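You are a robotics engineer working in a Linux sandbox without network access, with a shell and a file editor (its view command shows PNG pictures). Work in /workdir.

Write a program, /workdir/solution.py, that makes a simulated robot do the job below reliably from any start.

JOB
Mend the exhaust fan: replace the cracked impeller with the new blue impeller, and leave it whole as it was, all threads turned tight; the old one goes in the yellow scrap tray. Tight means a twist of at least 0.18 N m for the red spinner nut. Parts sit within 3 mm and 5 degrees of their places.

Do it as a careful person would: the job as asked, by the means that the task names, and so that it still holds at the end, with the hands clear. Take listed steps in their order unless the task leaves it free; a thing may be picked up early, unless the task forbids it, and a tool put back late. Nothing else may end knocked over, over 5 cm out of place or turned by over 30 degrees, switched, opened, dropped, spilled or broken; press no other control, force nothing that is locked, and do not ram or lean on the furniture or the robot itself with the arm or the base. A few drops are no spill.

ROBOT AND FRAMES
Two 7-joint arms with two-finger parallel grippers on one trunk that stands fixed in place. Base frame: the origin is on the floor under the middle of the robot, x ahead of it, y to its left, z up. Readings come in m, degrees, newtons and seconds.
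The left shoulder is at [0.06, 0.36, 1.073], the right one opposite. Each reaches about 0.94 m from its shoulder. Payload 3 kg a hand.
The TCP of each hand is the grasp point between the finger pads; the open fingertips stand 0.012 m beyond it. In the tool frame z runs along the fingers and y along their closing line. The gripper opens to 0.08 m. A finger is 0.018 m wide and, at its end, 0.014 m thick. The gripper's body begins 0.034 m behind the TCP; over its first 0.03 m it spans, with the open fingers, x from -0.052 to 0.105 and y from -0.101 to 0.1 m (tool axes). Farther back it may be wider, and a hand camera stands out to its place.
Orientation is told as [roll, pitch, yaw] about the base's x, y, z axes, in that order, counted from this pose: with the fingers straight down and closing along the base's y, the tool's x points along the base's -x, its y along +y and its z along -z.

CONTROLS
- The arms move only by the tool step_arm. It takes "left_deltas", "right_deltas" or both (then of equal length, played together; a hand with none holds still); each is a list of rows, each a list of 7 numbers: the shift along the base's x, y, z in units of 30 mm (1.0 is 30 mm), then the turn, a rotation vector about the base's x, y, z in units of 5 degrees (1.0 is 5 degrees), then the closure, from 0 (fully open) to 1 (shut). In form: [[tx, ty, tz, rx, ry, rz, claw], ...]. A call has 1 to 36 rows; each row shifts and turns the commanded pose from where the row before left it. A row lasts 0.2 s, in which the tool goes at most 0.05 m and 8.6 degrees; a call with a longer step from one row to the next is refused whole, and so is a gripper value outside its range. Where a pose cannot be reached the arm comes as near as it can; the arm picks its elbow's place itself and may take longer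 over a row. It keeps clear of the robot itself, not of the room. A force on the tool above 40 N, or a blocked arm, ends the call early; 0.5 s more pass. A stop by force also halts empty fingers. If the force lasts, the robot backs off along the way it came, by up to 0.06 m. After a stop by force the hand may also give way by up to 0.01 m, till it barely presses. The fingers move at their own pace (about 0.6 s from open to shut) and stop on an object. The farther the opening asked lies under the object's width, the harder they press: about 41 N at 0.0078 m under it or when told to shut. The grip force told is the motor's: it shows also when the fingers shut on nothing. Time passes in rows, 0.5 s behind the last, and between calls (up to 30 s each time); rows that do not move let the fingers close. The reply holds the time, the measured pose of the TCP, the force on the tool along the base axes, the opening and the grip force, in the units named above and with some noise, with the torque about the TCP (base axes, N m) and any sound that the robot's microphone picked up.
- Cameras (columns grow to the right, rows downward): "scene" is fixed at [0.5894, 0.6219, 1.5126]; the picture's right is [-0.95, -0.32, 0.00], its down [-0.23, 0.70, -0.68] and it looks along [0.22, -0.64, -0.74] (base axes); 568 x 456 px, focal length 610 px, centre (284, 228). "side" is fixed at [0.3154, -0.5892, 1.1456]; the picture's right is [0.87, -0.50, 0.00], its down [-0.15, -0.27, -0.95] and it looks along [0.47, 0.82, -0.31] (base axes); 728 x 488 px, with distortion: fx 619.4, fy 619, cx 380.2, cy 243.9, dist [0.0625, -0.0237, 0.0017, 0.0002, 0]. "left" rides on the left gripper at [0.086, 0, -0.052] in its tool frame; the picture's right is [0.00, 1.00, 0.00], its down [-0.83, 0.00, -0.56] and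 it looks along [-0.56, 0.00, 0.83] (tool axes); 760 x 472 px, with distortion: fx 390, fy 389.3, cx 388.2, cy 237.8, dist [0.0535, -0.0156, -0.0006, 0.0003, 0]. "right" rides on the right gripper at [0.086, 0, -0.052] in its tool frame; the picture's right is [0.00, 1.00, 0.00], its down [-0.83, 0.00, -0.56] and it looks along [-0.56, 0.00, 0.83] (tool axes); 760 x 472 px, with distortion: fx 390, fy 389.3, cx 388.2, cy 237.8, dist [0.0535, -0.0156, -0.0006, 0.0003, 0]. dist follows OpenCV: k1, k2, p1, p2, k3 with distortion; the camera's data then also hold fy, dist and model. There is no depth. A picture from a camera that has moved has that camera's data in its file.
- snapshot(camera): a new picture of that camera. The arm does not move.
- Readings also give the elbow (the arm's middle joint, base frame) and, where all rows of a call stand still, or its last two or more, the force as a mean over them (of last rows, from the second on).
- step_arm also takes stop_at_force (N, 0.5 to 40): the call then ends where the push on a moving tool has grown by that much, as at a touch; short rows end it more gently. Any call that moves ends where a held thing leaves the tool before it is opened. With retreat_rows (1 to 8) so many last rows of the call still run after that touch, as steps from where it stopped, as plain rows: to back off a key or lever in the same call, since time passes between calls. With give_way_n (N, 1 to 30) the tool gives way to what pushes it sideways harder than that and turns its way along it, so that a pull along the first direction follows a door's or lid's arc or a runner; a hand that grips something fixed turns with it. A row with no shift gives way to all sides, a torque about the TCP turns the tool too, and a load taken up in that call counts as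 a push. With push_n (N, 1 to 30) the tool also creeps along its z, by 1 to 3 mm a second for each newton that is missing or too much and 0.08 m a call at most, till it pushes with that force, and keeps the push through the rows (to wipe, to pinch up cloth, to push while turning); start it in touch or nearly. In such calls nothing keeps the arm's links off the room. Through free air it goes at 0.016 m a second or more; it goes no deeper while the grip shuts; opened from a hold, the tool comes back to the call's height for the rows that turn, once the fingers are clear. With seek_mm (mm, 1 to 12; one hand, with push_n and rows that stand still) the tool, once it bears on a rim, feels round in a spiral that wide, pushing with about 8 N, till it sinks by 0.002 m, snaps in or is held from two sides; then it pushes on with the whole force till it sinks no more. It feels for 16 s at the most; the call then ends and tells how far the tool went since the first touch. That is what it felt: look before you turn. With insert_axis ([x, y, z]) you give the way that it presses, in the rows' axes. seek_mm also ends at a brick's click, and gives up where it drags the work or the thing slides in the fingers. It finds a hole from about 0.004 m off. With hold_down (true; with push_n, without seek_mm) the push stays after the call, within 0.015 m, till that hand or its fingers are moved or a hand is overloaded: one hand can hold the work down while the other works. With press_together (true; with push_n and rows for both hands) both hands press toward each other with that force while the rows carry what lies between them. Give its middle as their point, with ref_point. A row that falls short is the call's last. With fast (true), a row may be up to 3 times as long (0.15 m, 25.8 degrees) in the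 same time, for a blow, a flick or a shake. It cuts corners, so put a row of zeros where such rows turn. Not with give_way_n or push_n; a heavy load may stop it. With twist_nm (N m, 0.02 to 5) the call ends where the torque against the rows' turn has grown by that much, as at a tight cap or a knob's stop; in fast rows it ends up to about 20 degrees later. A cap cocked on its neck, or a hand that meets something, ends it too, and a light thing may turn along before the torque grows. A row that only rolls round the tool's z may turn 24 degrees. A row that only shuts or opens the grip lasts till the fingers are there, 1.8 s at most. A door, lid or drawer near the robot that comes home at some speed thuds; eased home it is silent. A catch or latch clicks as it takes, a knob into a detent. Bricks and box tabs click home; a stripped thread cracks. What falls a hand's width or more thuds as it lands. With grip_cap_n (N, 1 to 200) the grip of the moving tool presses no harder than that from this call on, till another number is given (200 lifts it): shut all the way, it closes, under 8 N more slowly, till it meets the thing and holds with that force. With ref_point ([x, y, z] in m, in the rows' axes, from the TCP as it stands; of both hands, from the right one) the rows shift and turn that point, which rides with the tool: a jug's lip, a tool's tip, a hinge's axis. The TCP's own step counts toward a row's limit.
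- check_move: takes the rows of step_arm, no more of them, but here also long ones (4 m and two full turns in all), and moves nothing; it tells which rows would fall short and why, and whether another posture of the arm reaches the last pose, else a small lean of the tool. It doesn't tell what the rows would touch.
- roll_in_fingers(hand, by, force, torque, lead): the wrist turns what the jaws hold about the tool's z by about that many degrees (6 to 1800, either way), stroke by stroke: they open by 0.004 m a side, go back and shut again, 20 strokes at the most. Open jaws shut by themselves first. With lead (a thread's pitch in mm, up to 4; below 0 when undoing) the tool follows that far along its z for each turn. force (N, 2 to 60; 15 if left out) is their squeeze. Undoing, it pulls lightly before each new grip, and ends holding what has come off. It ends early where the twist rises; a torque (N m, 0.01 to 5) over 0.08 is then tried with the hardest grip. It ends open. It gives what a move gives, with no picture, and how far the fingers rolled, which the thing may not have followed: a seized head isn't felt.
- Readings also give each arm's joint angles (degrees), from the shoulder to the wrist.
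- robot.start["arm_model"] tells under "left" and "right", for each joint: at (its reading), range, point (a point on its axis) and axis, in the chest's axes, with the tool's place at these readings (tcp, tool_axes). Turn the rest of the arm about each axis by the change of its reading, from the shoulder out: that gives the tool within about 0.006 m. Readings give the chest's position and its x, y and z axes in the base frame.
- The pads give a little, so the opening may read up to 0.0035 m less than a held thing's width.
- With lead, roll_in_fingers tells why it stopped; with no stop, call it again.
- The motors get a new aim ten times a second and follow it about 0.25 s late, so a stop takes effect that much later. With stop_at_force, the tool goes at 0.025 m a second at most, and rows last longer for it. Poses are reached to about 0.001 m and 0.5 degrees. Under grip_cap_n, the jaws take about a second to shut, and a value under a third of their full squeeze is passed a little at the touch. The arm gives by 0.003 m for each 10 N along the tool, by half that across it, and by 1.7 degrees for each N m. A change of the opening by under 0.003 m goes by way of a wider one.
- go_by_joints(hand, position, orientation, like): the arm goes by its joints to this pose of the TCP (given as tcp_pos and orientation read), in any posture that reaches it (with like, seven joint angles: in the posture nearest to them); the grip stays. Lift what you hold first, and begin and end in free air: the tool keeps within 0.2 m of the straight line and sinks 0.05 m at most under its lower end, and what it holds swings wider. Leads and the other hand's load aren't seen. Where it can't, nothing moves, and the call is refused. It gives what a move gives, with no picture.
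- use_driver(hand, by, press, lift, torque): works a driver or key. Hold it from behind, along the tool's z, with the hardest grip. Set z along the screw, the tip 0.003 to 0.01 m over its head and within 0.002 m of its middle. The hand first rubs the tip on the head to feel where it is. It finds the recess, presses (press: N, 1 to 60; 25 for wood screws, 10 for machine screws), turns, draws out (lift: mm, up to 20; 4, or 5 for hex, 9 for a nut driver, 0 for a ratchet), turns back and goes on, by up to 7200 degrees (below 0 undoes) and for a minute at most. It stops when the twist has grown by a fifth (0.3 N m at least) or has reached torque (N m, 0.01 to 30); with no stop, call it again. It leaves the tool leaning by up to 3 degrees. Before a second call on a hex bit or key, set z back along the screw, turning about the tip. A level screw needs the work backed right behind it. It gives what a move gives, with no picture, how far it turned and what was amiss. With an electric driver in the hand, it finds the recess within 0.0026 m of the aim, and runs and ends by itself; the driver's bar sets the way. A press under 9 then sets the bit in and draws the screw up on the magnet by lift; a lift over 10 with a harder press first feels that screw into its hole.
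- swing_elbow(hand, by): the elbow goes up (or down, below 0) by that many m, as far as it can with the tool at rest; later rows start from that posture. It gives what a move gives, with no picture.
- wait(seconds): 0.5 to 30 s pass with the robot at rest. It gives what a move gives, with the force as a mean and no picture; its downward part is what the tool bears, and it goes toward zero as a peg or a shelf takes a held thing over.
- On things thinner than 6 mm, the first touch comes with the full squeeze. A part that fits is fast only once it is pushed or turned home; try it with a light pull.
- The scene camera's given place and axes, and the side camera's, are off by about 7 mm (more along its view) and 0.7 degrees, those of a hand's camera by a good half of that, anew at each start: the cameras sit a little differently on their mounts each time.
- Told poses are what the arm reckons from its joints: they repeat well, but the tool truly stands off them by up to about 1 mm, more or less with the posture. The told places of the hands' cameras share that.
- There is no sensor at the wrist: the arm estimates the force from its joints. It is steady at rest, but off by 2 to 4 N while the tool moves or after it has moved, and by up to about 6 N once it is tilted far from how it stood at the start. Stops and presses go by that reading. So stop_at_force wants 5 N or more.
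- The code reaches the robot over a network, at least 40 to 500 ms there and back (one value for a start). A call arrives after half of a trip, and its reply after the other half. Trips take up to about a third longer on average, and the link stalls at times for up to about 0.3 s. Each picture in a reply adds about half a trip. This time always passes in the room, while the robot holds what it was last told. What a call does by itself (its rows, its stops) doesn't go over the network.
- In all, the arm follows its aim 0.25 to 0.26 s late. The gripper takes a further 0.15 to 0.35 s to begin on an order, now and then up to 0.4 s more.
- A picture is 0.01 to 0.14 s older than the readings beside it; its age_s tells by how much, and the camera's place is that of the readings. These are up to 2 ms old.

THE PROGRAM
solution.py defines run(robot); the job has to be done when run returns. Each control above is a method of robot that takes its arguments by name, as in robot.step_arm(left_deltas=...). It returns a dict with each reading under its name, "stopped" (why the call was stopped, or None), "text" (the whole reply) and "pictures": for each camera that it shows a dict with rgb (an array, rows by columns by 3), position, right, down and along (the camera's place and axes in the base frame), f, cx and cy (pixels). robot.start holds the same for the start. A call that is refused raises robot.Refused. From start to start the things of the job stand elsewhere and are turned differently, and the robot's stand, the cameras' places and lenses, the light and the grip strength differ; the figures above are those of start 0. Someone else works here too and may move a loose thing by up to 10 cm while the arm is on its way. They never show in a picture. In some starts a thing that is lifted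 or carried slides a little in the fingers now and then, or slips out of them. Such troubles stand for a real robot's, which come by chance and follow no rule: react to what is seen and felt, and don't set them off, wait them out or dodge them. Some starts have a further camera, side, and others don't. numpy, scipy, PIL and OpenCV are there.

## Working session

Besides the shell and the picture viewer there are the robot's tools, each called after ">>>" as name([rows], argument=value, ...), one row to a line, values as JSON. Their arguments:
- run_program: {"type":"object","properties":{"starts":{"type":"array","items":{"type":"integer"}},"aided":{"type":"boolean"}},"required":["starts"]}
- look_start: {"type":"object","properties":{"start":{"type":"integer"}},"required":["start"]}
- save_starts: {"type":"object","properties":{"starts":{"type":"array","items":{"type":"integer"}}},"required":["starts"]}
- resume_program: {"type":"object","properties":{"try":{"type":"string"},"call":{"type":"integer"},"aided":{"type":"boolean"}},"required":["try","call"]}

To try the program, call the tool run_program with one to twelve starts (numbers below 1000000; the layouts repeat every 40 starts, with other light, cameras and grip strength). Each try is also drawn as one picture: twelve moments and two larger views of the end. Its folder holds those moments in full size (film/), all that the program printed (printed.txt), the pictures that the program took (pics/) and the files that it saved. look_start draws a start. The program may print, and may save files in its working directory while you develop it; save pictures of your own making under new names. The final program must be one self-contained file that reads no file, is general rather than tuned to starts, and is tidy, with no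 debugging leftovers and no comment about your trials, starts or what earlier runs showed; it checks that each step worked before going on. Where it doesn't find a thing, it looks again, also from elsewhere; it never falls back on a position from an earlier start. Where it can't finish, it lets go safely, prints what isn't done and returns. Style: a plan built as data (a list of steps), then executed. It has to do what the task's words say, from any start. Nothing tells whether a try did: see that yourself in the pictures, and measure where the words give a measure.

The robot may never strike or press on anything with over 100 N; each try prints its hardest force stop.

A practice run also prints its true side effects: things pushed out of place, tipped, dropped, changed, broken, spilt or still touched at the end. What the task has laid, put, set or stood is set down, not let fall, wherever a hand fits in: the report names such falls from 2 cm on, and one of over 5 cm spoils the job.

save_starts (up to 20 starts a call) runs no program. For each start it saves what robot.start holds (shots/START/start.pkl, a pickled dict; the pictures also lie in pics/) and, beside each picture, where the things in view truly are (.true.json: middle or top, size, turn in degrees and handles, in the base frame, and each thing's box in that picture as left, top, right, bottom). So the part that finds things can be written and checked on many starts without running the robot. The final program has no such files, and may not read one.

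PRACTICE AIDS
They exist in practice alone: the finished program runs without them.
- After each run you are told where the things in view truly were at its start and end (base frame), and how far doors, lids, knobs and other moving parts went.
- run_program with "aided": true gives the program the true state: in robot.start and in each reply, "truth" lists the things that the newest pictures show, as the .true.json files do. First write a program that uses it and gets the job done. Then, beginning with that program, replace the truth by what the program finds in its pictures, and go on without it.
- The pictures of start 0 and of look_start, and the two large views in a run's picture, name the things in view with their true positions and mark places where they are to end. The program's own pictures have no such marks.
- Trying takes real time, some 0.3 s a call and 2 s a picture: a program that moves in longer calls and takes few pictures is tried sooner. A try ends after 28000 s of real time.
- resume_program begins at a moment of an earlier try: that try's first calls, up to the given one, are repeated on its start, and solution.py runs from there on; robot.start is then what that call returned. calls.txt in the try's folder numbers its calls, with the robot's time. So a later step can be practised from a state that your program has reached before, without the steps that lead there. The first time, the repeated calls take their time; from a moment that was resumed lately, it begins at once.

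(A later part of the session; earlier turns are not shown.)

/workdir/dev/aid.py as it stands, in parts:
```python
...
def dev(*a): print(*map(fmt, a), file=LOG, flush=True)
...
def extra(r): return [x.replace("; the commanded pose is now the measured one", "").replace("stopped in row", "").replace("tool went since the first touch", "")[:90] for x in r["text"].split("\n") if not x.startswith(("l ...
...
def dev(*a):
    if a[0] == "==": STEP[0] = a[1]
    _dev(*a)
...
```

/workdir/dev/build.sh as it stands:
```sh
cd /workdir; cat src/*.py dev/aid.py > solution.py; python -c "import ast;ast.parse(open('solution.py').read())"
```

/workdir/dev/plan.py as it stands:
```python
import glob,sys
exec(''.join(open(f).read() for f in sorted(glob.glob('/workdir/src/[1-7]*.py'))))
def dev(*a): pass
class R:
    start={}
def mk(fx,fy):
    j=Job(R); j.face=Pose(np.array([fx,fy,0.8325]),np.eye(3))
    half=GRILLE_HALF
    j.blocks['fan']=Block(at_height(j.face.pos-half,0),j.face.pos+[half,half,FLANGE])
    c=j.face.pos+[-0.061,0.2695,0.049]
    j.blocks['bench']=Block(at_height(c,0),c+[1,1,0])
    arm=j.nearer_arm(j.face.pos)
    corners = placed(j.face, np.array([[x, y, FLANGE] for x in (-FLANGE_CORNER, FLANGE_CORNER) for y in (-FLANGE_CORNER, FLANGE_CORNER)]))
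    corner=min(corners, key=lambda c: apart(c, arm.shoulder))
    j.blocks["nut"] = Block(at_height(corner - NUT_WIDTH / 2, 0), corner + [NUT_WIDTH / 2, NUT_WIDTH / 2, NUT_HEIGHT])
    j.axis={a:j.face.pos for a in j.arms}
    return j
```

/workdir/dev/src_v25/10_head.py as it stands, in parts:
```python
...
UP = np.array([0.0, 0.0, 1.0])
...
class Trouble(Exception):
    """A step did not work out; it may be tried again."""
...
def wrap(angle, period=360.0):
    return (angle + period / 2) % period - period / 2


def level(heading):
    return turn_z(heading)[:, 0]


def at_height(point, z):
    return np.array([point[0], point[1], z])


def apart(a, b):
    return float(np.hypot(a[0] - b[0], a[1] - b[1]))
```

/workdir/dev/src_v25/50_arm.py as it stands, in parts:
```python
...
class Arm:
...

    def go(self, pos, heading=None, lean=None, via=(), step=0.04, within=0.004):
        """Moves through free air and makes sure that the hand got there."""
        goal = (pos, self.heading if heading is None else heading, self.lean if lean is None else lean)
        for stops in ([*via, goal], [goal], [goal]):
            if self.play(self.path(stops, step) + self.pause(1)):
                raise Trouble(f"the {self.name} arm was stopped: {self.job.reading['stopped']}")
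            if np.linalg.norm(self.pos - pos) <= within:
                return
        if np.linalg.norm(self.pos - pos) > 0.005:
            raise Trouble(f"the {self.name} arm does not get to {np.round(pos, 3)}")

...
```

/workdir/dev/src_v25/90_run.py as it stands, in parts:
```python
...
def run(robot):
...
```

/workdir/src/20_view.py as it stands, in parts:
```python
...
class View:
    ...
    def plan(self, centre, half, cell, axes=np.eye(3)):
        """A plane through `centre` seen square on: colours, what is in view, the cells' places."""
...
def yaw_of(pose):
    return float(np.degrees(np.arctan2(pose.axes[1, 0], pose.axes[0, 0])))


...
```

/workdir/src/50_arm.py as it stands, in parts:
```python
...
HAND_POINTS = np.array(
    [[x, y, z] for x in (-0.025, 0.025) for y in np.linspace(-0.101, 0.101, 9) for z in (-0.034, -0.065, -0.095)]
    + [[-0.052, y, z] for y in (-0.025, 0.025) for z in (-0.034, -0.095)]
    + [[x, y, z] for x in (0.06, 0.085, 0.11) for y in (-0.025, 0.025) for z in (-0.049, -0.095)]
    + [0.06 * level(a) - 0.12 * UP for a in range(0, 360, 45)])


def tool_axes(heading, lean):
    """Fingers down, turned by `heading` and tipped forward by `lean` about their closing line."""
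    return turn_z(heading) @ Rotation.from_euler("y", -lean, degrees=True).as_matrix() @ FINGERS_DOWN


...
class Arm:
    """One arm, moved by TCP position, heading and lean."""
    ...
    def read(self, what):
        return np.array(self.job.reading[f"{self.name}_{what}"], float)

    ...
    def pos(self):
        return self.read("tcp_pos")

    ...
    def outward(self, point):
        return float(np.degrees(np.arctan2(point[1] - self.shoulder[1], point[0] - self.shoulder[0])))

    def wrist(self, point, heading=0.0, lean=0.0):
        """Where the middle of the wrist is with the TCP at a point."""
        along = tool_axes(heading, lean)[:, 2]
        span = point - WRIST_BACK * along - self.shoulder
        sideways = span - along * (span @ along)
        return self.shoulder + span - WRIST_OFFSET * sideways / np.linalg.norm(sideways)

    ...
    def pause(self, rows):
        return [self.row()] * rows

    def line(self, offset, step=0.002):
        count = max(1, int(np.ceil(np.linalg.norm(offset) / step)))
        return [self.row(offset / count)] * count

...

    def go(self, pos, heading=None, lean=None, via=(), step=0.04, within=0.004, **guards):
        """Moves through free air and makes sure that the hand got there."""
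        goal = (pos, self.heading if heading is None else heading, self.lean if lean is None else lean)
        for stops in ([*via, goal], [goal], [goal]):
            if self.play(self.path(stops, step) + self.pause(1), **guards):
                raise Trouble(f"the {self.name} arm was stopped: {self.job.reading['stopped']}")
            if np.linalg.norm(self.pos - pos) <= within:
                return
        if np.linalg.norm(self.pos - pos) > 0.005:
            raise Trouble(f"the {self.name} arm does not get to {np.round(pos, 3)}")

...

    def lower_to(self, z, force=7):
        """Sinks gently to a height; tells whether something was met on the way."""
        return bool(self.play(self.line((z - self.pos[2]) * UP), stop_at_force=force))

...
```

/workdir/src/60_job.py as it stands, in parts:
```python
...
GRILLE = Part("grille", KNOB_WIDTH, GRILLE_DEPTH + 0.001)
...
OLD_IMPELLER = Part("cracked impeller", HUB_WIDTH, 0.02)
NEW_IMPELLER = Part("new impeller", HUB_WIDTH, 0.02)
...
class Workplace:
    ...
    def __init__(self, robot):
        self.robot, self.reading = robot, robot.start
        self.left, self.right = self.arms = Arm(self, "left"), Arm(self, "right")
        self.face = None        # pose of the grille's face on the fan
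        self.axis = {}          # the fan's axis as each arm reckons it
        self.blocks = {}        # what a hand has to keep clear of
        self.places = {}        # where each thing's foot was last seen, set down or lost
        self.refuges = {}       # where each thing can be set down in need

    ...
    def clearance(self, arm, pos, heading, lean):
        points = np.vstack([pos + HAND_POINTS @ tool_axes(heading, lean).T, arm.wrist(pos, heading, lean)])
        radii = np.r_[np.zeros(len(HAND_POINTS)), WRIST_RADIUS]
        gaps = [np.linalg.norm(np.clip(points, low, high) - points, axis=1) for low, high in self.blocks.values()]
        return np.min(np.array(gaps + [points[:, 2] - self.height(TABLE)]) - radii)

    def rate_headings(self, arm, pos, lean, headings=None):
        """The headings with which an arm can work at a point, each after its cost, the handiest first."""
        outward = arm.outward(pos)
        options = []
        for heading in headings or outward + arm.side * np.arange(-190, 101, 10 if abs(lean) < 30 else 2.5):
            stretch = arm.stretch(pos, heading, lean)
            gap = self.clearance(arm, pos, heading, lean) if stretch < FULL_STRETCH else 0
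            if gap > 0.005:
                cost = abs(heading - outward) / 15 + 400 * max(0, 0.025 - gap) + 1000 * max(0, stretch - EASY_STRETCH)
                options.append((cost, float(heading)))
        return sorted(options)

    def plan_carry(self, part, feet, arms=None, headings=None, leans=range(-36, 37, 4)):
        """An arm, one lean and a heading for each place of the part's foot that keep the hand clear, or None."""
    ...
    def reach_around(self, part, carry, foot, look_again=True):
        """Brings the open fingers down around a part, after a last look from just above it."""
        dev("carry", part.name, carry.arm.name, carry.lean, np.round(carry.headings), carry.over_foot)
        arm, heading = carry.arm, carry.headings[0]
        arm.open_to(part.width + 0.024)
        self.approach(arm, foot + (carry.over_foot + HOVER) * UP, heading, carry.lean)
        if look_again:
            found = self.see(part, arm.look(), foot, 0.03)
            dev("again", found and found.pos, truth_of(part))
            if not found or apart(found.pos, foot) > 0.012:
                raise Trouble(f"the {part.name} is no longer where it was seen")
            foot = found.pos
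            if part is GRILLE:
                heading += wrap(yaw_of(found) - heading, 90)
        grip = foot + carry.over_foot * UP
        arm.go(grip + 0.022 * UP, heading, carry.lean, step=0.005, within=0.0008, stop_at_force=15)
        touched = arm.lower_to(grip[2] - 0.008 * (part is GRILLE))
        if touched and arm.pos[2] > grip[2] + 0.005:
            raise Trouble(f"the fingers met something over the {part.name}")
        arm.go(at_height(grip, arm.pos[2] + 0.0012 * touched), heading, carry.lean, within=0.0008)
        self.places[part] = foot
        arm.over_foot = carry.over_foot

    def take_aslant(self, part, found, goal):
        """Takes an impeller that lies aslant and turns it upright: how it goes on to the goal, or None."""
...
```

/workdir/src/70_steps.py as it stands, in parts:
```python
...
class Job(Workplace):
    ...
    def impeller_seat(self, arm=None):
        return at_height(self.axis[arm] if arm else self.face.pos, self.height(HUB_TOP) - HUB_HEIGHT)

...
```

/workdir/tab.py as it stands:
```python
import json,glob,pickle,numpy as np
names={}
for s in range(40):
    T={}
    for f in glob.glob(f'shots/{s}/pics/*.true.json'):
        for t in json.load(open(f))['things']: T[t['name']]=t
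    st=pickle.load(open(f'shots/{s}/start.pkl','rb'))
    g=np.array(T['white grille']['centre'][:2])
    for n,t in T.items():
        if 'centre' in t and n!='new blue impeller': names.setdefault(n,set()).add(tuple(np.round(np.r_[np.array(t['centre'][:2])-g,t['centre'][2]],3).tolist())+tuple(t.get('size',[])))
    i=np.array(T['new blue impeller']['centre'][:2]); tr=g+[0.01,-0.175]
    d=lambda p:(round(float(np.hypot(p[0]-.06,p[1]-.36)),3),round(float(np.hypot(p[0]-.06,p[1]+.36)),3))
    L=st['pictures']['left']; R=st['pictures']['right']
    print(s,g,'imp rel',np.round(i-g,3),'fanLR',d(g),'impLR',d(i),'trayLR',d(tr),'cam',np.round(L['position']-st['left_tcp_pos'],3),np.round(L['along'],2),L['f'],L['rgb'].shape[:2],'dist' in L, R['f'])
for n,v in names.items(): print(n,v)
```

```bash
cd /workdir; python - <<'E'
def sub(p,a,b):
    s=open(p).read(); assert s.count(a)==1,(p,a,s.count(a)); open(p,'w').write(s.replace(a,b))
p='src/50_arm.py'
sub(p,"step=0.04, within=0.004, **guards):","step=0.04, within=0.004):")
sub(p,"self.pause(1), **guards):","self.pause(1)):")
sub(p,'''    def lower_to(self, z, force=7):''','''    def lower_to(self, z, force=7, step=0.002):''')
sub(p,"self.line((z - self.pos[2]) * UP), stop_at_force=force)","self.line((z - self.pos[2]) * UP, step), stop_at_force=force)")
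p='src/60_job.py'
sub(p,'''        self.places = {} ''','''        self.bumps = []         # arm, place and heading of each reach that met something
        self.places = {} ''')
sub(p,'''        outward = arm.outward(pos)
        options = []
''','''        outward, options = arm.outward(pos), []
        bumped = [heading for other, place, heading in self.bumps if other is arm and apart(place, pos) < 0.02]
''')
sub(p,'''                options.append((cost, float(heading)))''','''                options.append((cost + 20 * sum(abs(heading - other) < 35 for other in bumped), float(heading)))''')
sub(p,'''                heading += wrap(yaw_of(found) - heading, 90)
        grip = foot + carry.over_foot * UP
        arm.go(grip + 0.022 * UP, heading, carry.lean, step=0.005, within=0.0008, stop_at_force=15)
        touched = arm.lower_to(grip[2] - 0.008 * (part is GRILLE))
        if touched and arm.pos[2] > grip[2] + 0.005:
            raise Trouble(f"the fingers met something over the {part.name}")
''','''                heading += wrap(yaw_of(found) - heading, 90)
            arm.go(at_height(foot, arm.pos[2]), heading, carry.lean)
        grip = foot + carry.over_foot * UP
        touched = arm.lower_to(grip[2] + 0.022, 15, 0.005)
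        if not touched:
            arm.go(grip + 0.022 * UP, heading, carry.lean, within=0.0008)
            touched = arm.lower_to(grip[2] - 0.008 * (part is GRILLE))
        if touched and arm.pos[2] > grip[2] + 0.005:
            self.bumps.append((arm, grip, heading))
            raise Trouble(f"the hand met something on its way to the {part.name}")
''')
open('dev/aid.py','a').write('''
_play0 = Arm.play
def _lplay(self, rows, **guards):
    before = self.pos
    try:
        return _play0(self, rows, **guards)
    finally:
        t = self.job.reading["text"]
        if "limit" in t or "thud" in t or "crack" in t or "blocked" in t or "short" in t:
            dev("**", self.name, len(rows), guards, before, self.pos, self.read("wrist_force"), extra(self.job.reading))
Arm.play = _lplay
''')
E
sh dev/build.sh
```

```text
(no output)
```

>>> run_program(starts=[48,65,1001,88,128,103,64,69], aided=true)

```text
start 48: the program ran to its end; ended at 511 s after 197 calls; force stops 1, the hardest at 40 N; side effects: none; picture: runs/028_start48/film.png
truly, at the start (base frame, m): new blue impeller middle [0.851, 0.042, 0.756], turned -103.0 degrees; red spinner nut middle [0.685, -0.14, 0.815], turned -90.0 degrees; white grille middle [0.685, -0.14, 0.822], turned -90.0 degrees; cracked impeller middle [0.685, -0.142, 0.79], turned -90.0 degrees; scrap top [0.695, -0.315, 0.744], turned -90.0 degrees; kitchen scale tare button middle [0.724, 0.265, 0.899], slid to -0.0 (shut 0.0, open 0.002); kitchen scale middle [0.81, 0.32, 0.889], turned -90.0 degrees; white outlet module middle [0.64, -0.48, 0.754], turned -90.0 degrees; yellow scrap tray middle [0.695, -0.315, 0.752], turned -90.0 degrees; white switch module middle [0.64, -0.549, 0.756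], turned -90.0 degrees; speed knob middle [0.75, -0.455, 0.749], turned -90.0 degrees; green mug middle [1.032, 0.274, 0.945], turned -160.0 degrees; black fuse module middle [0.64, -0.606, 0.758], turned -90.0 degrees
truly, at the end (base frame, m): new blue impeller middle [0.683, -0.139, 0.79], turned 159.0 degrees; red spinner nut middle [0.685, -0.14, 0.815], turned 84.0 degrees; white grille middle [0.685, -0.14, 0.822], turned -90.0 degrees; cracked impeller middle [0.694, -0.316, 0.76], turned -36.0 degrees; scrap top [0.695, -0.315, 0.744], turned -90.0 degrees; kitchen scale tare button middle [0.724, 0.265, 0.899], slid to -0.0 (shut 0.0, open 0.002); white outlet module middle [0.64, -0.48, 0.754], turned -90.0 degrees; kitchen scale middle [0.81, 0.32, 0.889], turned -90.0 degrees; yellow scrap tray middle [0.695, -0.315, 0.752], turned -90.0 degrees; white switch module middle [0.64, -0.549, 0.756], turned -90.0 degrees; black fuse module middle [0.64, -0.606, 0.758], turned -90.0 degrees
truly, parts that move: kitchen scale tare button slides from 0 (shut) to 2 (open) mm: -0 at the start, -0 to -0 on the way, -0 at the end; right test bench drawer slides from 0 (shut) to 385 (open) mm: 0 at the start, 0 to 0 on the way, 0 at the end; red test button slides from 0 (shut) to 4 (open) mm: -0 at the start, -0 to -0 on the way, -0 at the end; tester power switch slides from 0 (shut) to 18 (open) mm: 0 at the start, 0 to 0 on the way, 0 at the end; tester needle turns from 0 (shut) to 95 (open) degrees: 0 at the start, 0 to 0 on the way, 0 at the end; heat knob turns from 0 (shut) to 270 (open) degrees: 0 at the start, 0 to 0 on the way, 0 at the end
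The nut held against a twist of 0.21 N m.
The fan is mended.

start 65: the program ran to its end; ended at 484 s after 187 calls; force stops 0; side effects: none; picture: runs/028_start65/film.png
truly, at the start (base frame, m): new blue impeller middle [0.803, 0.136, 0.756], turned -102.0 degrees; red spinner nut middle [0.785, -0.04, 0.815], turned -90.0 degrees; white grille middle [0.785, -0.04, 0.822], turned -90.0 degrees; cracked impeller middle [0.785, -0.042, 0.79], turned -90.0 degrees; scrap top [0.795, -0.215, 0.744], turned -90.0 degrees; kitchen scale tare button middle [0.824, 0.365, 0.899], slid to -0.0 (shut 0.0, open 0.002); kitchen scale middle [0.91, 0.42, 0.889], turned -90.0 degrees
truly, at the end (base frame, m): new blue impeller middle [0.782, -0.041, 0.79], turned -165.0 degrees; red spinner nut middle [0.785, -0.04, 0.815], turned 85.0 degrees; white grille middle [0.785, -0.04, 0.822], turned -90.0 degrees; cracked impeller middle [0.796, -0.217, 0.76], turned -47.0 degrees; scrap top [0.795, -0.215, 0.744], turned -90.0 degrees; kitchen scale tare button middle [0.824, 0.365, 0.899], slid to -0.0 (shut 0.0, open 0.002); white outlet module middle [0.74, -0.38, 0.754], turned -90.0 degrees; white switch module middle [0.74, -0.449, 0.756], turned -90.0 degrees
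truly, parts that move: kitchen scale tare button slides from 0 (shut) to 2 (open) mm: -0 at the start, -0 to -0 on the way, -0 at the end; right test bench drawer slides from 0 (shut) to 385 (open) mm: 0 at the start, 0 to 0 on the way, 0 at the end; red test button slides from 0 (shut) to 4 (open) mm: -0 at the start, -0 to -0 on the way, -0 at the end; tester power switch slides from 0 (shut) to 18 (open) mm: 0 at the start, 0 to 0 on the way, 0 at the end; tester needle turns from 0 (shut) to 95 (open) degrees: 0 at the start, 0 to 0 on the way, 0 at the end
The nut held against a twist of 0.21 N m.
The fan is mended.

start 1001: the program ran to its end; ended at 488 s after 175 calls; force stops 0; side effects: none; picture: runs/028_start1001/film.png
truly, at the start (base frame, m): new blue impeller middle [0.73, 0.132, 0.756], turned 144.0 degrees; red spinner nut middle [0.685, -0.04, 0.815], turned -90.0 degrees; white grille middle [0.685, -0.04, 0.822], turned -90.0 degrees; cracked impeller middle [0.685, -0.042, 0.79], turned -90.0 degrees; scrap top [0.695, -0.215, 0.744], turned -90.0 degrees; kitchen scale tare button middle [0.724, 0.365, 0.899], slid to -0.0 (shut 0.0, open 0.002); kitchen scale middle [0.81, 0.42, 0.889], turned -90.0 degrees; white outlet module middle [0.64, -0.38, 0.754], turned -90.0 degrees; yellow scrap tray middle [0.695, -0.215, 0.752], turned -90.0 degrees
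truly, at the end (base frame, m): new blue impeller middle [0.684, -0.038, 0.79], turned 110.0 degrees; red spinner nut middle [0.685, -0.04, 0.815], turned 94.0 degrees; white grille middle [0.685, -0.04, 0.822], turned -90.0 degrees; cracked impeller middle [0.696, -0.217, 0.76], turned -49.0 degrees; scrap top [0.695, -0.215, 0.744], turned -90.0 degrees; kitchen scale tare button middle [0.724, 0.365, 0.899], slid to -0.0 (shut 0.0, open 0.002); white outlet module middle [0.64, -0.38, 0.754], turned -90.0 degrees; white switch module middle [0.64, -0.449, 0.756], turned -90.0 degrees; black fuse module middle [0.64, -0.506, 0.758], turned -90.0 degrees; kitchen scale middle [0.81, 0.42, 0.889], turned -90.0 degrees; white switch module middle [0.64, -0.563, 0.756], turned -90.0 degrees; yellow scrap tray middle [0.695, -0.215, 0.752], turned -90.0 degrees; speed knob middle [0.75, -0.355, 0.749], turned -90.0 degrees
truly, parts that move: kitchen scale tare button slides from 0 (shut) to 2 (open) mm: -0 at the start, -0 to -0 on the way, -0 at the end; red test button slides from 0 (shut) to 4 (open) mm: -0 at the start, -0 to -0 on the way, -0 at the end; right test bench drawer slides from 0 (shut) to 385 (open) mm: 0 at the start, 0 to 0 on the way, 0 at the end; tester power switch slides from 0 (shut) to 18 (open) mm: 0 at the start, 0 to 0 on the way, 0 at the end; tester needle turns from 0 (shut) to 95 (open) degrees: 0 at the start, 0 to 0 on the way, 0 at the end; heat knob turns from 0 (shut) to 270 (open) degrees: 0 at the start, 0 to 0 on the way, 0 at the end
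The nut held against a twist of 0.21 N m.
The fan is mended.

start 88: the program ran to its end; ended at 486 s after 195 calls; force stops 0; side effects: none; picture: runs/028_start88/film.png
truly, at the start (base frame, m): new blue impeller middle [0.851, 0.042, 0.756], turned -103.0 degrees; red spinner nut middle [0.685, -0.14, 0.815], turned -90.0 degrees; white grille middle [0.685, -0.14, 0.822], turned -90.0 degrees; cracked impeller middle [0.685, -0.142, 0.79], turned -90.0 degrees; scrap top [0.695, -0.315, 0.744], turned -90.0 degrees; kitchen scale tare button middle [0.724, 0.265, 0.899], slid to -0.0 (shut 0.0, open 0.002); kitchen scale middle [0.81, 0.32, 0.889], turned -90.0 degrees; yellow scrap tray middle [0.695, -0.315, 0.752], turned -90.0 degrees; white outlet module middle [0.64, -0.48, 0.754], turned -90.0 degrees; white switch module middle [0.64, -0.549, 0.756], turned -90.0 degrees; speed knob middle [0.75, -0.455, 0.749], turned -90.0 degrees; black fuse module middle [0.64, -0.606, 0.758], turned -90.0 degrees
truly, at the end (base frame, m): new blue impeller middle [0.683, -0.139, 0.79], turned 163.0 degrees; red spinner nut middle [0.685, -0.14, 0.815], turned 88.0 degrees; white grille middle [0.685, -0.14, 0.822], turned -90.0 degrees; cracked impeller middle [0.696, -0.316, 0.76], turned -38.0 degrees; scrap top [0.695, -0.315, 0.744], turned -90.0 degrees; kitchen scale tare button middle [0.724, 0.265, 0.899], slid to -0.0 (shut 0.0, open 0.002); white outlet module middle [0.64, -0.48, 0.754], turned -90.0 degrees; kitchen scale middle [0.81, 0.32, 0.889], turned -90.0 degrees; yellow scrap tray middle [0.695, -0.315, 0.752], turned -90.0 degrees; white switch module middle [0.64, -0.549, 0.756], turned -90.0 degrees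; black fuse module middle [0.64, -0.606, 0.758], turned -90.0 degrees
truly, parts that move: kitchen scale tare button slides from 0 (shut) to 2 (open) mm: -0 at the start, -0 to -0 on the way, -0 at the end; red test button slides from 0 (shut) to 4 (open) mm: -0 at the start, -0 to -0 on the way, -0 at the end; right test bench drawer slides from 0 (shut) to 385 (open) mm: 0 at the start, 0 to 0 on the way, 0 at the end; tester power switch slides from 0 (shut) to 18 (open) mm: 0 at the start, 0 to 0 on the way, 0 at the end; tester needle turns from 0 (shut) to 95 (open) degrees: 0 at the start, 0 to 0 on the way, 0 at the end
The nut held against a twist of 0.21 N m.
The fan is mended.

start 128: the program ran to its end; ended at 548 s after 193 calls; force stops 0; side effects: none; picture: runs/028_start128/film.png
truly, at the start (base frame, m): new blue impeller middle [0.851, 0.042, 0.756], turned -103.0 degrees; red spinner nut middle [0.685, -0.14, 0.815], turned -90.0 degrees; white grille middle [0.685, -0.14, 0.822], turned -90.0 degrees; cracked impeller middle [0.685, -0.142, 0.79], turned -90.0 degrees; scrap top [0.695, -0.315, 0.744], turned -90.0 degrees; kitchen scale tare button middle [0.724, 0.265, 0.899], slid to -0.0 (shut 0.0, open 0.002); yellow scrap tray middle [0.695, -0.315, 0.752], turned -90.0 degrees; kitchen scale middle [0.81, 0.32, 0.889], turned -90.0 degrees; white outlet module middle [0.64, -0.48, 0.754], turned -90.0 degrees; white switch module middle [0.64, -0.549, 0.756], turned -90.0 degrees; speed knob middle [0.75, -0.455, 0.749], turned -90.0 degrees; black fuse module middle [0.64, -0.606, 0.758], turned -90.0 degrees
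truly, at the end (base frame, m): new blue impeller middle [0.682, -0.14, 0.79], turned 163.0 degrees; red spinner nut middle [0.685, -0.14, 0.815], turned 84.0 degrees; white grille middle [0.685, -0.14, 0.822], turned -90.0 degrees; cracked impeller middle [0.697, -0.316, 0.76], turned -37.0 degrees; scrap top [0.695, -0.315, 0.744], turned -90.0 degrees; kitchen scale tare button middle [0.724, 0.265, 0.899], slid to -0.0 (shut 0.0, open 0.002); white outlet module middle [0.64, -0.48, 0.754], turned -90.0 degrees; kitchen scale middle [0.81, 0.32, 0.889], turned -90.0 degrees; yellow scrap tray middle [0.695, -0.315, 0.752], turned -90.0 degrees; white switch module middle [0.64, -0.549, 0.756], turned -90.0 degrees; black fuse module middle [0.64, -0.606, 0.758], turned -90.0 degrees
truly, parts that move: kitchen scale tare button slides from 0 (shut) to 2 (open) mm: -0 at the start, -0 to -0 on the way, -0 at the end; right test bench drawer slides from 0 (shut) to 385 (open) mm: 0 at the start, 0 to 0 on the way, 0 at the end; red test button slides from 0 (shut) to 4 (open) mm: -0 at the start, -0 to -0 on the way, -0 at the end; tester power switch slides from 0 (shut) to 18 (open) mm: 0 at the start, 0 to 0 on the way, 0 at the end; tester needle turns from 0 (shut) to 95 (open) degrees: 0 at the start, 0 to 0 on the way, 0 at the end; heat knob turns from 0 (shut) to 270 (open) degrees: 0 at the start, 0 to 0 on the way, 0 at the end
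The nut held against a twist of 0.21 N m.
The fan is mended.

start 103: the program ran to its end; ended at 500 s after 178 calls; force stops 0; side effects: none; picture: runs/028_start103/film.png
truly, at the start (base frame, m): new blue impeller middle [0.753, 0.117, 0.756], turned -49.0 degrees; red spinner nut middle [0.785, -0.04, 0.815], turned -90.0 degrees; white grille middle [0.785, -0.04, 0.822], turned -90.0 degrees; cracked impeller middle [0.785, -0.042, 0.79], turned -90.0 degrees; scrap top [0.795, -0.215, 0.744], turned -90.0 degrees; kitchen scale tare button middle [0.824, 0.365, 0.899], slid to -0.0 (shut 0.0, open 0.002); white outlet module middle [0.74, -0.38, 0.754], turned -90.0 degrees; white switch module middle [0.74, -0.449, 0.756], turned -90.0 degrees; yellow scrap tray middle [0.795, -0.215, 0.752], turned -90.0 degrees
truly, at the end (base frame, m): new blue impeller middle [0.786, -0.042, 0.79], turned -49.0 degrees; red spinner nut middle [0.785, -0.04, 0.815], turned 94.0 degrees; white grille middle [0.785, -0.04, 0.822], turned -90.0 degrees; cracked impeller middle [0.795, -0.218, 0.76], turned -48.0 degrees; scrap top [0.795, -0.215, 0.744], turned -90.0 degrees; kitchen scale tare button middle [0.824, 0.365, 0.899], slid to -0.0 (shut 0.0, open 0.002); white outlet module middle [0.74, -0.38, 0.754], turned -90.0 degrees; white switch module middle [0.74, -0.449, 0.756], turned -90.0 degrees
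truly, parts that move: kitchen scale tare button slides from 0 (shut) to 2 (open) mm: -0 at the start, -0 to -0 on the way, -0 at the end; right test bench drawer slides from 0 (shut) to 385 (open) mm: 0 at the start, 0 to 0 on the way, 0 at the end; red test button slides from 0 (shut) to 4 (open) mm: -0 at the start, -0 to -0 on the way, -0 at the end; tester power switch slides from 0 (shut) to 18 (open) mm: 0 at the start, 0 to 0 on the way, 0 at the end; tester needle turns from 0 (shut) to 95 (open) degrees: 0 at the start, 0 to 0 on the way, 0 at the end
The nut held against a twist of 0.21 N m.
The fan is mended.

start 64: the program ran to its end; ended at 494 s after 180 calls; force stops 0; side effects: none; picture: runs/028_start64/film.png
truly, at the start (base frame, m): new blue impeller middle [0.828, 0.123, 0.756], turned 119.0 degrees; red spinner nut middle [0.735, -0.04, 0.815], turned -90.0 degrees; white grille middle [0.735, -0.04, 0.822], turned -90.0 degrees; cracked impeller middle [0.735, -0.042, 0.79], turned -90.0 degrees; scrap top [0.745, -0.215, 0.744], turned -90.0 degrees; kitchen scale tare button middle [0.774, 0.365, 0.899], slid to -0.0 (shut 0.0, open 0.002); white outlet module middle [0.69, -0.38, 0.754], turned -90.0 degrees; yellow scrap tray middle [0.745, -0.215, 0.752], turned -90.0 degrees; kitchen scale middle [0.86, 0.42, 0.889], turned -90.0 degrees; white switch module middle [0.69, -0.449, 0.756], turned -90.0 degrees; speed knob middle [0.8, -0.355, 0.749], turned -90.0 degrees; black fuse module middle [0.69, -0.506, 0.758], turned -90.0 degrees; white switch module middle [0.69, -0.563, 0.756], turned -90.0 degrees
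truly, at the end (base frame, m): new blue impeller middle [0.734, -0.038, 0.79], turned 116.0 degrees; red spinner nut middle [0.735, -0.04, 0.815], turned 84.0 degrees; white grille middle [0.735, -0.04, 0.822], turned -90.0 degrees; cracked impeller middle [0.745, -0.217, 0.76], turned -49.0 degrees; scrap top [0.745, -0.215, 0.744], turned -90.0 degrees; kitchen scale tare button middle [0.774, 0.365, 0.899], slid to -0.0 (shut 0.0, open 0.002); white outlet module middle [0.69, -0.38, 0.754], turned -90.0 degrees; white switch module middle [0.69, -0.449, 0.756], turned -90.0 degrees; black fuse module middle [0.69, -0.506, 0.758], turned -90.0 degrees; white switch module middle [0.69, -0.563, 0.756], turned -90.0 degrees
truly, parts that move: kitchen scale tare button slides from 0 (shut) to 2 (open) mm: -0 at the start, -0 to -0 on the way, -0 at the end; right test bench drawer slides from 0 (shut) to 385 (open) mm: 0 at the start, 0 to 0 on the way, 0 at the end; red test button slides from 0 (shut) to 4 (open) mm: -0 at the start, -0 to -0 on the way, -0 at the end; tester power switch slides from 0 (shut) to 18 (open) mm: 0 at the start, 0 to 0 on the way, 0 at the end; tester needle turns from 0 (shut) to 95 (open) degrees: 0 at the start, 0 to 0 on the way, 0 at the end
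The nut held against a twist of 0.21 N m.
The fan is mended.

start 69: the program ran to its end; ended at 471 s after 174 calls; force stops 0; side effects: none; picture: runs/028_start69/film.png
truly, at the start (base frame, m): new blue impeller middle [0.731, 0.214, 0.756], turned -24.0 degrees; red spinner nut middle [0.785, 0.06, 0.815], turned -90.0 degrees; white grille middle [0.785, 0.06, 0.822], turned -90.0 degrees; cracked impeller middle [0.785, 0.058, 0.79], turned -90.0 degrees; scrap top [0.795, -0.115, 0.744], turned -90.0 degrees; kitchen scale tare button middle [0.824, 0.465, 0.899], slid to -0.0 (shut 0.0, open 0.002); white outlet module middle [0.74, -0.28, 0.754], turned -90.0 degrees; yellow scrap tray middle [0.795, -0.115, 0.752], turned -90.0 degrees; white switch module middle [0.74, -0.349, 0.756], turned -90.0 degrees; black fuse module middle [0.74, -0.406, 0.758], turned -90.0 degrees; speed knob middle [0.85, -0.255, 0.749], turned -90.0 degrees
truly, at the end (base frame, m): new blue impeller middle [0.788, 0.06, 0.79], turned 6.0 degrees; red spinner nut middle [0.785, 0.06, 0.815], turned 87.0 degrees; white grille middle [0.785, 0.06, 0.822], turned -90.0 degrees; cracked impeller middle [0.794, -0.116, 0.76], turned -75.0 degrees; scrap top [0.795, -0.115, 0.744], turned -90.0 degrees; kitchen scale tare button middle [0.824, 0.465, 0.899], slid to -0.0 (shut 0.0, open 0.002); white switch module middle [0.74, -0.349, 0.756], turned -90.0 degrees; black fuse module middle [0.74, -0.406, 0.758], turned -90.0 degrees; white outlet module middle [0.74, -0.28, 0.754], turned -90.0 degrees; white switch module middle [0.74, -0.463, 0.756], turned -90.0 degrees
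truly, parts that move: kitchen scale tare button slides from 0 (shut) to 2 (open) mm: -0 at the start, -0 to -0 on the way, -0 at the end; right test bench drawer slides from 0 (shut) to 385 (open) mm: 0 at the start, 0 to 0 on the way, 0 at the end; red test button slides from 0 (shut) to 4 (open) mm: -0 at the start, -0 to -0 on the way, -0 at the end; tester power switch slides from 0 (shut) to 18 (open) mm: 0 at the start, 0 to 0 on the way, 0 at the end; tester needle turns from 0 (shut) to 95 (open) degrees: 0 at the start, 0 to 0 on the way, 0 at the end
The nut held against a twist of 0.21 N m.
The fan is mended.
```

```bash
cd /workdir; grep -n '^\*\*' runs/028_*/log.txt | cut -c1-420; grep -v "^  \." runs/028_start48/log.txt | cut -c1-200; grep "^  \. turn" runs/028_start48/log.txt | cut -c1-200
```

```text
runs/028_start48/log.txt:38:** left 17 {'stop_at_force': 7} [0.6559,0.0099,0.7968] [0.6547,0.0094,0.7865] [0.8,0.8,-1.2] ['stops so far: 1, the hardest at 40 N', ' 8 (left hand): the force on the tool passed its limit at 40 N (the readings are from afte']
== find the fan 0.0000
== line the hand cameras up on the grille 0.0000
calib left [0.0005,0.0002,0.0006] 0.0531
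calib right [-0.0001,-0.0004,0.0006] -0.5560
== find a free place for the grille 48.7000
parking [0.0499,0.6556,0.0476] 0.0285 bench [-0.0596,0.2686,0.0476]
== take the grille off 58.9000
carry grille left 4 [-1.,-1.,0.] 0.0461
seat [0.0003,0.0002,0.001] 0.0336 0.1330
set down grille [0.0014,0.0004,0.0064]
== unscrew the spinner nut 99.2000
carry spinner nut right 0 [64.] 0.0150
axis [0.0006,-0.,0.0006]
strokes 10
== set the nut aside 195.5000
set down spinner nut [-0.0001,0.0002,-0.0008]
found spinner nut [0.6308,-0.1928,0.8076] 0.0000 0.0000 true [0.631,-0.192,0.806] 103 0
== put the cracked impeller in the scrap tray 209.8000
found scrap tray [0.6929,-0.3144,0.7446] 0.0000 0.0000 true [0.695,-0.315,0.74] -90 0
carry cracked impeller right 0 [19.,64.] 0.0320
tray again [0.6949,-0.3164,0.7446] true [0.695,-0.315,0.74] -90 0
set down cracked impeller [0.0006,-0.0004,0.0074]
tray after [0.6949,-0.3164,0.7446] true [0.695,-0.315,0.74] -90 0
== fit the new impeller 239.7000
found new impeller [0.8519,0.0448,0.7406] 0.0000 0.0000 true [0.8515,0.0441,0.74] -103 0
carry new impeller left -52 [-147.,-188.] 0.0345
again [0.8512,0.0445,0.7406] true [0.8515,0.0441,0.74] -103 0
** left 17 {'stop_at_force': 7} [0.6559,0.0099,0.7968] [0.6547,0.0094,0.7865] [0.8,0.8,-1.2] ['stops so far: 1, the hardest at 40 N', ' 8 (left hand): the force on the tool passed its limit at 40 N (t
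set down new impeller [-0.0002,-0.0002,0.0114]
found new impeller [0.6535,0.0106,0.7406] 0.0000 0.0000 true [0.6529,0.0102,0.74] -148 0
carry new impeller right 0 [72.,19.] 0.0320
again [0.6528,0.0106,0.7406] true [0.6529,0.0102,0.74] -148 0
seek [-0.0002,-0.0005,0.0007] ['the right : [-0.0006, -0.0001, 0.0001]', 'stops so far: 1, the hardest at 40 N', ' 3 (right hand): it sank and bears again, or is held from two sides']
fitted [0.6853,-0.1398,0.7746] true [0.6851,-0.1398,0.774] 160 0
== screw the nut on and tighten it 334.1000
found spinner nut [0.6312,-0.1928,0.8076] 0.0000 0.0000 true [0.631,-0.192,0.806] 103 0
carry spinner nut right 0 [-16.] 0.0135
again [0.6314,-0.1921,0.8076] true [0.631,-0.192,0.806] 103 0
seek [0.0001,0.0002,-0.0008] ['the right : [0.0, 0.0, 0.0]', 'stops so far: 1, the hardest at 40 N', ' 3 (right hand): it sank and bears again, or is held from two sides']
first [0.0001,-0.0007,-0.0011] None
turned 2185.0070 2350
== put the grille on 460.8000
found grille [0.7364,0.5162,0.8804] 0.2266 0.0793 true [0.736,0.516,0.88] -90 0
carry grille left 4 [0.,-1.,0.] 0.0461
again [0.7363,0.516,0.8802] true [0.736,0.516,0.88] -90 0
held [-0.0009,0.0005,-0.0135] 0.2688 0.0774
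pressed [-0.,0.0002,-0.0001] ['heard: snap', 'stops so far: 1, the hardest at 40 N']
found grille [0.6854,-0.1397,0.8007] 0.1506 0.0535 true [0.685,-0.14,0.8] -90 0
== clear the hands 505.6000
  . turn 229.2010 [0.0002,-0.0005,0.0007] [1.8,0.9,-0.2]  []
  . turn 229.3003 [0.0001,0.,0.0018] [0.4,0.3,1.7]  []
  . turn 229.2021 [-0.,-0.0002,0.0023] [-1.8,-1.1,4.1]  []
  . turn 229.6010 [-0.,-0.0008,0.0008] [4.3,0.,1.1]  []
  . turn 228.8000 [0.0001,-0.0006,0.0012] [-0.9,1.6,1.9]  []
  . turn 229.2009 [-0.,-0.0006,0.0005] [2.2,-0.1,3.4]  []
  . turn 229.4003 [-0.,-0.0003,0.0004] [1.4,1.1,2.2]  []
  . turn 229.4000 [-0.0001,-0.0004,0.0014] [1.,0.9,1.7]  []
  . turn 189.5010 [-0.0003,-0.0001,0.0014] [2.6,2.3,2.9] : the torque grew by the amoun [' 10 (right hand): the torque grew by the amount asked']
  . turn 2.1002 [0.0006,-0.0001,0.0012] [-1.7,0.6,3.]  the torque grew by the amount [' 2 (right hand): the torque grew by the amount asked']
  . turn 9.3000 [0.0004,0.0001,0.001] [-1.3,1.6,2.5]  the torque grew by the amount [' 3 (right hand): the torque grew by the amount asked']
```

```bash
cd /workdir; grep "carry new\|set down\|parking" runs/028_start88/log.txt runs/028_start128/log.txt runs/021_start8/log.txt| cut -c1-200; ls runs/028_start48/film; grep -h "set down" runs/02[12568]_*/log.txt | awk -F'[][,]' '$4>0.002{print}' 
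```

```text
runs/028_start88/log.txt:parking [0.0313,0.6588,0.0507] 0.0225 bench [-0.0647,0.2688,0.0507]
runs/028_start88/log.txt:set down grille [0.0009,0.0005,-0.0036]
runs/028_start88/log.txt:set down spinner nut [-0.0003,0.0003,-0.0013]
runs/028_start88/log.txt:set down cracked impeller [0.0002,0.0006,0.0007]
runs/028_start88/log.txt:carry new impeller left -48 [-147.,-188.] 0.0347
runs/028_start88/log.txt:set down new impeller [-0.0001,0.0002,0.0101]
runs/028_start88/log.txt:carry new impeller right 0 [72.,19.] 0.0320
runs/028_start128/log.txt:parking [0.0492,0.6552,0.0467] 0.0270 bench [-0.0588,0.2697,0.0467]
runs/028_start128/log.txt:set down grille [0.0007,-0.0001,0.0011]
runs/028_start128/log.txt:set down spinner nut [0.0003,0.0003,-0.0002]
runs/028_start128/log.txt:set down cracked impeller [0.0009,0.0001,-0.0003]
runs/028_start128/log.txt:carry new impeller left -48 [-147.,-188.] 0.0347
runs/028_start128/log.txt:set down new impeller [-0.0006,-0.0003,0.0122]
runs/028_start128/log.txt:carry new impeller right 0 [72.,19.] 0.0320
runs/021_start8/log.txt:parking [0.0501,0.6489,0.05] 0.0285
runs/021_start8/log.txt:set down grille [0.0001,-0.0009,-0.0027]
runs/021_start8/log.txt:set down spinner nut [-0.0002,0.,-0.0004]
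runs/021_start8/log.txt:set down cracked impeller [0.0007,0.0008,0.0002]
runs/021_start8/log.txt:carry new impeller left -48 [-149.,-188.] 0.0347
runs/021_start8/log.txt:set down new impeller [-0.0003,-0.0001,0.0106]
runs/021_start8/log.txt:carry new impeller right 0 [71.,19.] 0.0320
00_0s.png
01_25s.png
02_59s.png
03_82s.png
04_108s.png
05_130s.png
06_182s.png
07_224s.png
08_291s.png
09_349s.png
10_440s.png
11_511s.png
set down grille [0.0013,0.0003,0.0056]
set down cracked impeller [0.0008,0.0001,0.0029]
set down grille [-0.0004,0.0002,0.003]
set down cracked impeller [0.0006,0.0001,0.0048]
set down grille [0.0013,-0.0002,0.0042]
set down new impeller [-0.0003,-0.0001,0.0106]
set down grille [0.0011,-0.0007,0.0028]
set down grille [-0.0005,-0.0005,0.0057]
set down cracked impeller [0.0009,-0.,0.005]
set down new impeller [0.0006,-0.0003,0.0029]
set down cracked impeller [0.0006,-0.,0.0034]
set down new impeller [-0.0006,-0.0003,0.0122]
set down grille [0.0014,0.0004,0.0064]
set down cracked impeller [0.0006,-0.0004,0.0074]
set down new impeller [-0.0002,-0.0002,0.0114]
set down grille [0.0006,0.0014,0.0032]
set down cracked impeller [0.0004,-0.0009,0.0029]
set down new impeller [-0.0001,0.0002,0.0101]
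```

```bash
cd /workdir; python - <<'E'
exec(open('/workdir/dev/plan.py').read())
np.set_printoptions(precision=4,suppress=True)
j=mk(0.685,-0.14); arm=j.left
for lean,h in ((-48,-188),(-52,-188)):
  for dz in (0,0.011):
    pos=np.array([0.655,0.01,0.7747+dz])
    pts=pos+HAND_POINTS@tool_axes(h,lean).T
    for n,(lo,hi) in j.blocks.items():
        g=np.linalg.norm(np.clip(pts,lo,hi)-pts,axis=1); print(lean,dz,n,g.min().round(4),HAND_POINTS[g.argmin()],pts[g.argmin()])
    print('table',pts[:,2].min()-0.74,'wrist',arm.wrist(pos,h,lean))
E
sed -n '105,135p' runs/028_start48/calls.txt | tr '\n' ';'
```

```text
-48 0 fan 0.009 [ 0.025  0.101 -0.034] [ 0.6325 -0.0888  0.816 ]
-48 0 bench 0.0136 [-0.025 -0.101 -0.034] [0.6275 0.1159 0.7789]
-48 0 nut 0.0902 [ 0.025  0.101 -0.034] [ 0.6325 -0.0888  0.816 ]
table 0.018806909691376772 wrist [0.4765 0.1052 0.8731]
-48 0.011 fan 0.0092 [-0.025   0.0758 -0.034 ] [ 0.6029 -0.0592  0.7899]
-48 0.011 bench 0.0136 [-0.025 -0.101 -0.034] [0.6275 0.1159 0.7899]
-48 0.011 nut 0.0902 [ 0.025  0.101 -0.034] [ 0.6325 -0.0888  0.827 ]
table 0.02980690969137678 wrist [0.4755 0.1043 0.8831]
-52 0 fan 0.0083 [ 0.025  0.101 -0.034] [ 0.6297 -0.0884  0.8153]
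-52 0 bench 0.0136 [-0.025 -0.101 -0.034] [0.6273 0.1159 0.7759]
-52 0 nut 0.0906 [ 0.025  0.101 -0.034] [ 0.6297 -0.0884  0.8153]
table 0.014655930973522913 wrist [0.4765 0.1114 0.8666]
-52 0.011 fan 0.0094 [-0.025   0.0758 -0.034 ] [ 0.6027 -0.0591  0.7869]
-52 0.011 bench 0.0136 [-0.025 -0.101 -0.034] [0.6273 0.1159 0.7869]
-52 0.011 nut 0.0906 [ 0.025  0.101 -0.034] [ 0.6297 -0.0884  0.8263]
table 0.025655930973522922 wrist [0.4752 0.1104 0.8762]
105 292.2 s snapshot;106 296.8 s step_arm;107 300.1 s step_arm;108 304.6 s step_arm;109 304.8 s snapshot;110 306.7 s step_arm;111 309.4 s step_arm;112 310.5 s step_arm;113 313.3 s step_arm;114 314.4 s step_arm;115 315.5 s step_arm;116 316.9 s step_arm;117 320.4 s step_arm;118 321.5 s step_arm;119 322.6 s step_arm;120 331.5 s step_arm;121 332.8 s step_arm;122 334.1 s step_arm;123 334.3 s snapshot;124 337.1 s step_arm;125 337.3 s snapshot;126 338.9 s step_arm;127 341.4 s step_arm;128 341.6 s snapshot;129 342.8 s step_arm;130 345.5 s step_arm;131 346.5 s step_arm;132 349.4 s step_arm;133 350.5 s step_arm;134 351.6 s step_arm;135 353.5 s step_arm;
```

View /workdir/runs/028_start48/film/08_291s.png

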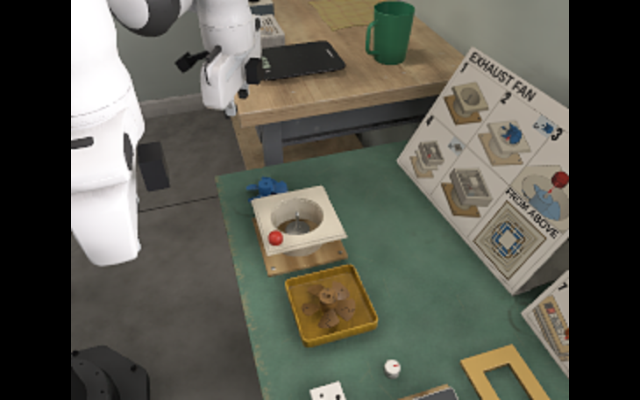

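```bash
cd /workdir; python - <<'E'
def sub(p,a,b):
    s=open(p).read(); assert s.count(a)==1,(p,a,s.count(a)); open(p,'w').write(s.replace(a,b))
sub('src/50_arm.py','''    [[x, y, z] for x in (-0.025, 0.025) for y in np.linspace(-0.101, 0.101, 9) for z in (-0.034, -0.065, -0.095)]
    + [[-0.052, y, z] for y in (-0.025, 0.025) for z in (-0.034, -0.095)]
    + [[x, y, z] for x in (0.06, 0.085, 0.11) for y in (-0.025, 0.025) for z in (-0.049, -0.095)]
    + [0.06 * level(a) - 0.12 * UP for a in range(0, 360, 45)])
''','''    [*product(np.linspace(-0.025, 0.025, 5), np.linspace(-0.101, 0.101, 17), np.linspace(-0.095, -0.034, 4)),
     *product((-0.052, -0.039), np.linspace(-0.025, 0.025, 5), (-0.095, -0.065, -0.034)),
     *product(np.linspace(0.05, 0.11, 5), np.linspace(-0.025, 0.025, 5), (-0.095, -0.049)),
     *(0.06 * level(angle) - 0.12 * UP for angle in range(0, 360, 20))])
''')
E
cat > dev/t_plan3.py <<'E'
exec(open('/workdir/dev/plan.py').read())
import subprocess,re,time
L=[]
for l in subprocess.run('python tab.py',shell=True,capture_output=True,text=True).stdout.splitlines()[:40]:
    m=re.match(r'(\d+) \[(.*?)\] imp rel \[(.*?)\]',l); L.append((int(m[1]),np.array(m[2].split(),float),np.array(m[3].split(),float)))
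def f(c): return c and f'{c.arm.name[0]} {c.lean} {np.round(c.headings)} {c.over_foot:.3f}'
def gaps(j,c,feet): return [round(1000*j.clearance(c.arm,ft+c.over_foot*UP,h,c.lean)) for ft,h in zip(feet,c.headings)]
for n,fan,rel in L:
    if len(sys.argv)>1 and str(n) not in sys.argv: continue
    j=mk(*fan); foot=np.r_[fan+rel,0.74]; seat=j.impeller_seat(); t=time.time()
    c=j.plan_carry(NEW_IMPELLER,[foot,seat]); out=[f(c),c and gaps(j,c,[foot,seat])]
    if not c:
        for x in (-0.03,0.02,0.07):
            g=at_height(seat+[x,0.15,0],0.74); c=j.plan_carry(NEW_IMPELLER,[foot,g],leans=range(-52,53,4))
            out+= [x,f(c),c and gaps(j,c,[foot,g]),f(j.plan_carry(NEW_IMPELLER,[g,seat]))]
    tr=np.r_[fan+[0.01,-0.175],0.744]; c=j.plan_carry(OLD_IMPELLER,[seat,tr])
    print(n,*out,'| old',f(c),gaps(j,c,[seat,tr]),f'{time.time()-t:.1f}s')
E
python dev/t_plan3.py
```

```text
0 l 0 [ 50. -22.] 0.032 [18, 29] | old r 16 [40. 48.] 0.034 [11, 24] 0.5s
1 l 0 [51.  7.] 0.032 [14, 24] | old r 0 [27. 63.] 0.032 [29, 32] 0.3s
2 l 0 [ 54. -27.] 0.032 [14, 29] | old r 0 [-11.  66.] 0.032 [26, 36] 0.3s
3 l 0 [ 55. -29.] 0.032 [14, 29] | old r 0 [-9. 57.] 0.032 [25, 24] 0.3s
4 l 0 [ 45. -29.] 0.032 [14, 29] | old r 0 [-9. 57.] 0.032 [25, 24] 0.2s
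5 l 4 [-46. -27.] 0.033 [5, 24] | old r 0 [-11.  66.] 0.032 [26, 36] 0.3s
6 r 0 [79. 18.] 0.032 [14, 28] | old r 0 [18. 64.] 0.032 [28, 33] 0.2s
7 l 0 [-84. -26.] 0.032 [12, 29] | old r 0 [-16.  61.] 0.032 [27, 29] 0.2s
8 None None -0.03 None None r 0 [72. 19.] 0.032 0.02 None None r 0 [60. 19.] 0.032 0.07 None None r 0 [38. 19.] 0.032 | old r 0 [19. 64.] 0.032 [28, 33] 8.0s
9 l 0 [42.  9.] 0.032 [13, 25] | old r 0 [25. 62.] 0.032 [29, 31] 0.3s
10 l 0 [-52. -24.] 0.032 [20, 29] | old r 4 [-18.  60.] 0.033 [25, 30] 0.3s
11 r 0 [57. 23.] 0.032 [14, 29] | old r 0 [23. 59.] 0.032 [29, 26] 0.2s
12 l 0 [ 84. -27.] 0.032 [14, 29] | old r 0 [-11.  66.] 0.032 [26, 36] 0.5s
13 l 0 [-47. -29.] 0.032 [8, 29] | old r 0 [-9. 57.] 0.032 [25, 24] 0.4s
14 l 0 [-58. -29.] 0.032 [22, 29] | old r 0 [-9. 57.] 0.032 [25, 24] 0.2s
15 r 0 [87. 27.] 0.032 [14, 29] | old r 0 [27. 63.] 0.032 [29, 32] 0.2s
16 l 0 [ 84. -27.] 0.032 [14, 29] | old r 0 [-11.  66.] 0.032 [26, 36] 0.3s
17 l 0 [-52.   7.] 0.032 [25, 24] | old r 0 [27. 63.] 0.032 [29, 32] 0.2s
18 l 0 [ 56. -29.] 0.032 [14, 29] | old r 0 [-9. 57.] 0.032 [25, 24] 0.4s
19 l 0 [ 68. -27.] 0.032 [14, 29] | old r 0 [-11.  66.] 0.032 [26, 36] 0.3s
20 r 0 [54. 23.] 0.032 [14, 29] | old r 0 [23. 59.] 0.032 [29, 26] 0.2s
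21 l 0 [ 55. -29.] 0.032 [16, 29] | old r 0 [-9. 57.] 0.032 [25, 24] 0.3s
22 r 0 [62. 19.] 0.032 [14, 28] | old r 0 [19. 64.] 0.032 [28, 33] 0.2s
23 l 12 [-49. -29.] 0.034 [13, 10] | old r 0 [24. 61.] 0.032 [29, 30] 0.4s
24 l 8 [23.  9.] 0.033 [6, 20] | old r 0 [25. 62.] 0.032 [29, 31] 0.4s
25 l -12 [-137. -199.] 0.034 [6, 10] | old r 0 [24. 61.] 0.032 [29, 30] 1.1s
26 r 0 [69. 25.] 0.032 [21, 29] | old r 0 [25. 62.] 0.032 [29, 31] 0.1s
27 l 0 [ 80. -22.] 0.032 [14, 29] | old r 16 [40. 48.] 0.034 [11, 24] 0.4s
28 r 0 [63. 19.] 0.032 [14, 28] | old r 0 [19. 64.] 0.032 [28, 33] 0.1s
29 l 0 [-52. -22.] 0.032 [23, 29] | old r 16 [40. 48.] 0.034 [11, 24] 0.3s
30 l 0 [62.  7.] 0.032 [13, 24] | old r 0 [27. 63.] 0.032 [29, 32] 0.2s
31 l 0 [-56. -27.] 0.032 [24, 29] | old r 0 [-11.  66.] 0.032 [26, 36] 0.1s
32 r 0 [68. 27.] 0.032 [13, 29] | old r 0 [27. 63.] 0.032 [29, 32] 0.1s
33 l 0 [-53. -26.] 0.032 [22, 29] | old r 0 [-16.  61.] 0.032 [27, 29] 0.1s
34 l 0 [60.  7.] 0.032 [14, 24] | old r 0 [27. 63.] 0.032 [29, 32] 0.2s
35 r 0 [-55.  22.] 0.032 [27, 29] | old r 0 [22. 58.] 0.032 [29, 25] 0.1s
36 r 0 [69. 27.] 0.032 [14, 29] | old r 0 [27. 63.] 0.032 [29, 32] 0.1s
37 l 0 [-48. -29.] 0.032 [5, 29] | old r 0 [-9. 57.] 0.032 [25, 24] 0.2s
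38 l 4 [ 0. 17.] 0.033 [24, 25] | old r 0 [27. 63.] 0.032 [29, 32] 0.1s
39 r 0 [63. 22.] 0.032 [14, 29] | old r 0 [22. 58.] 0.032 [29, 25] 0.1s
```

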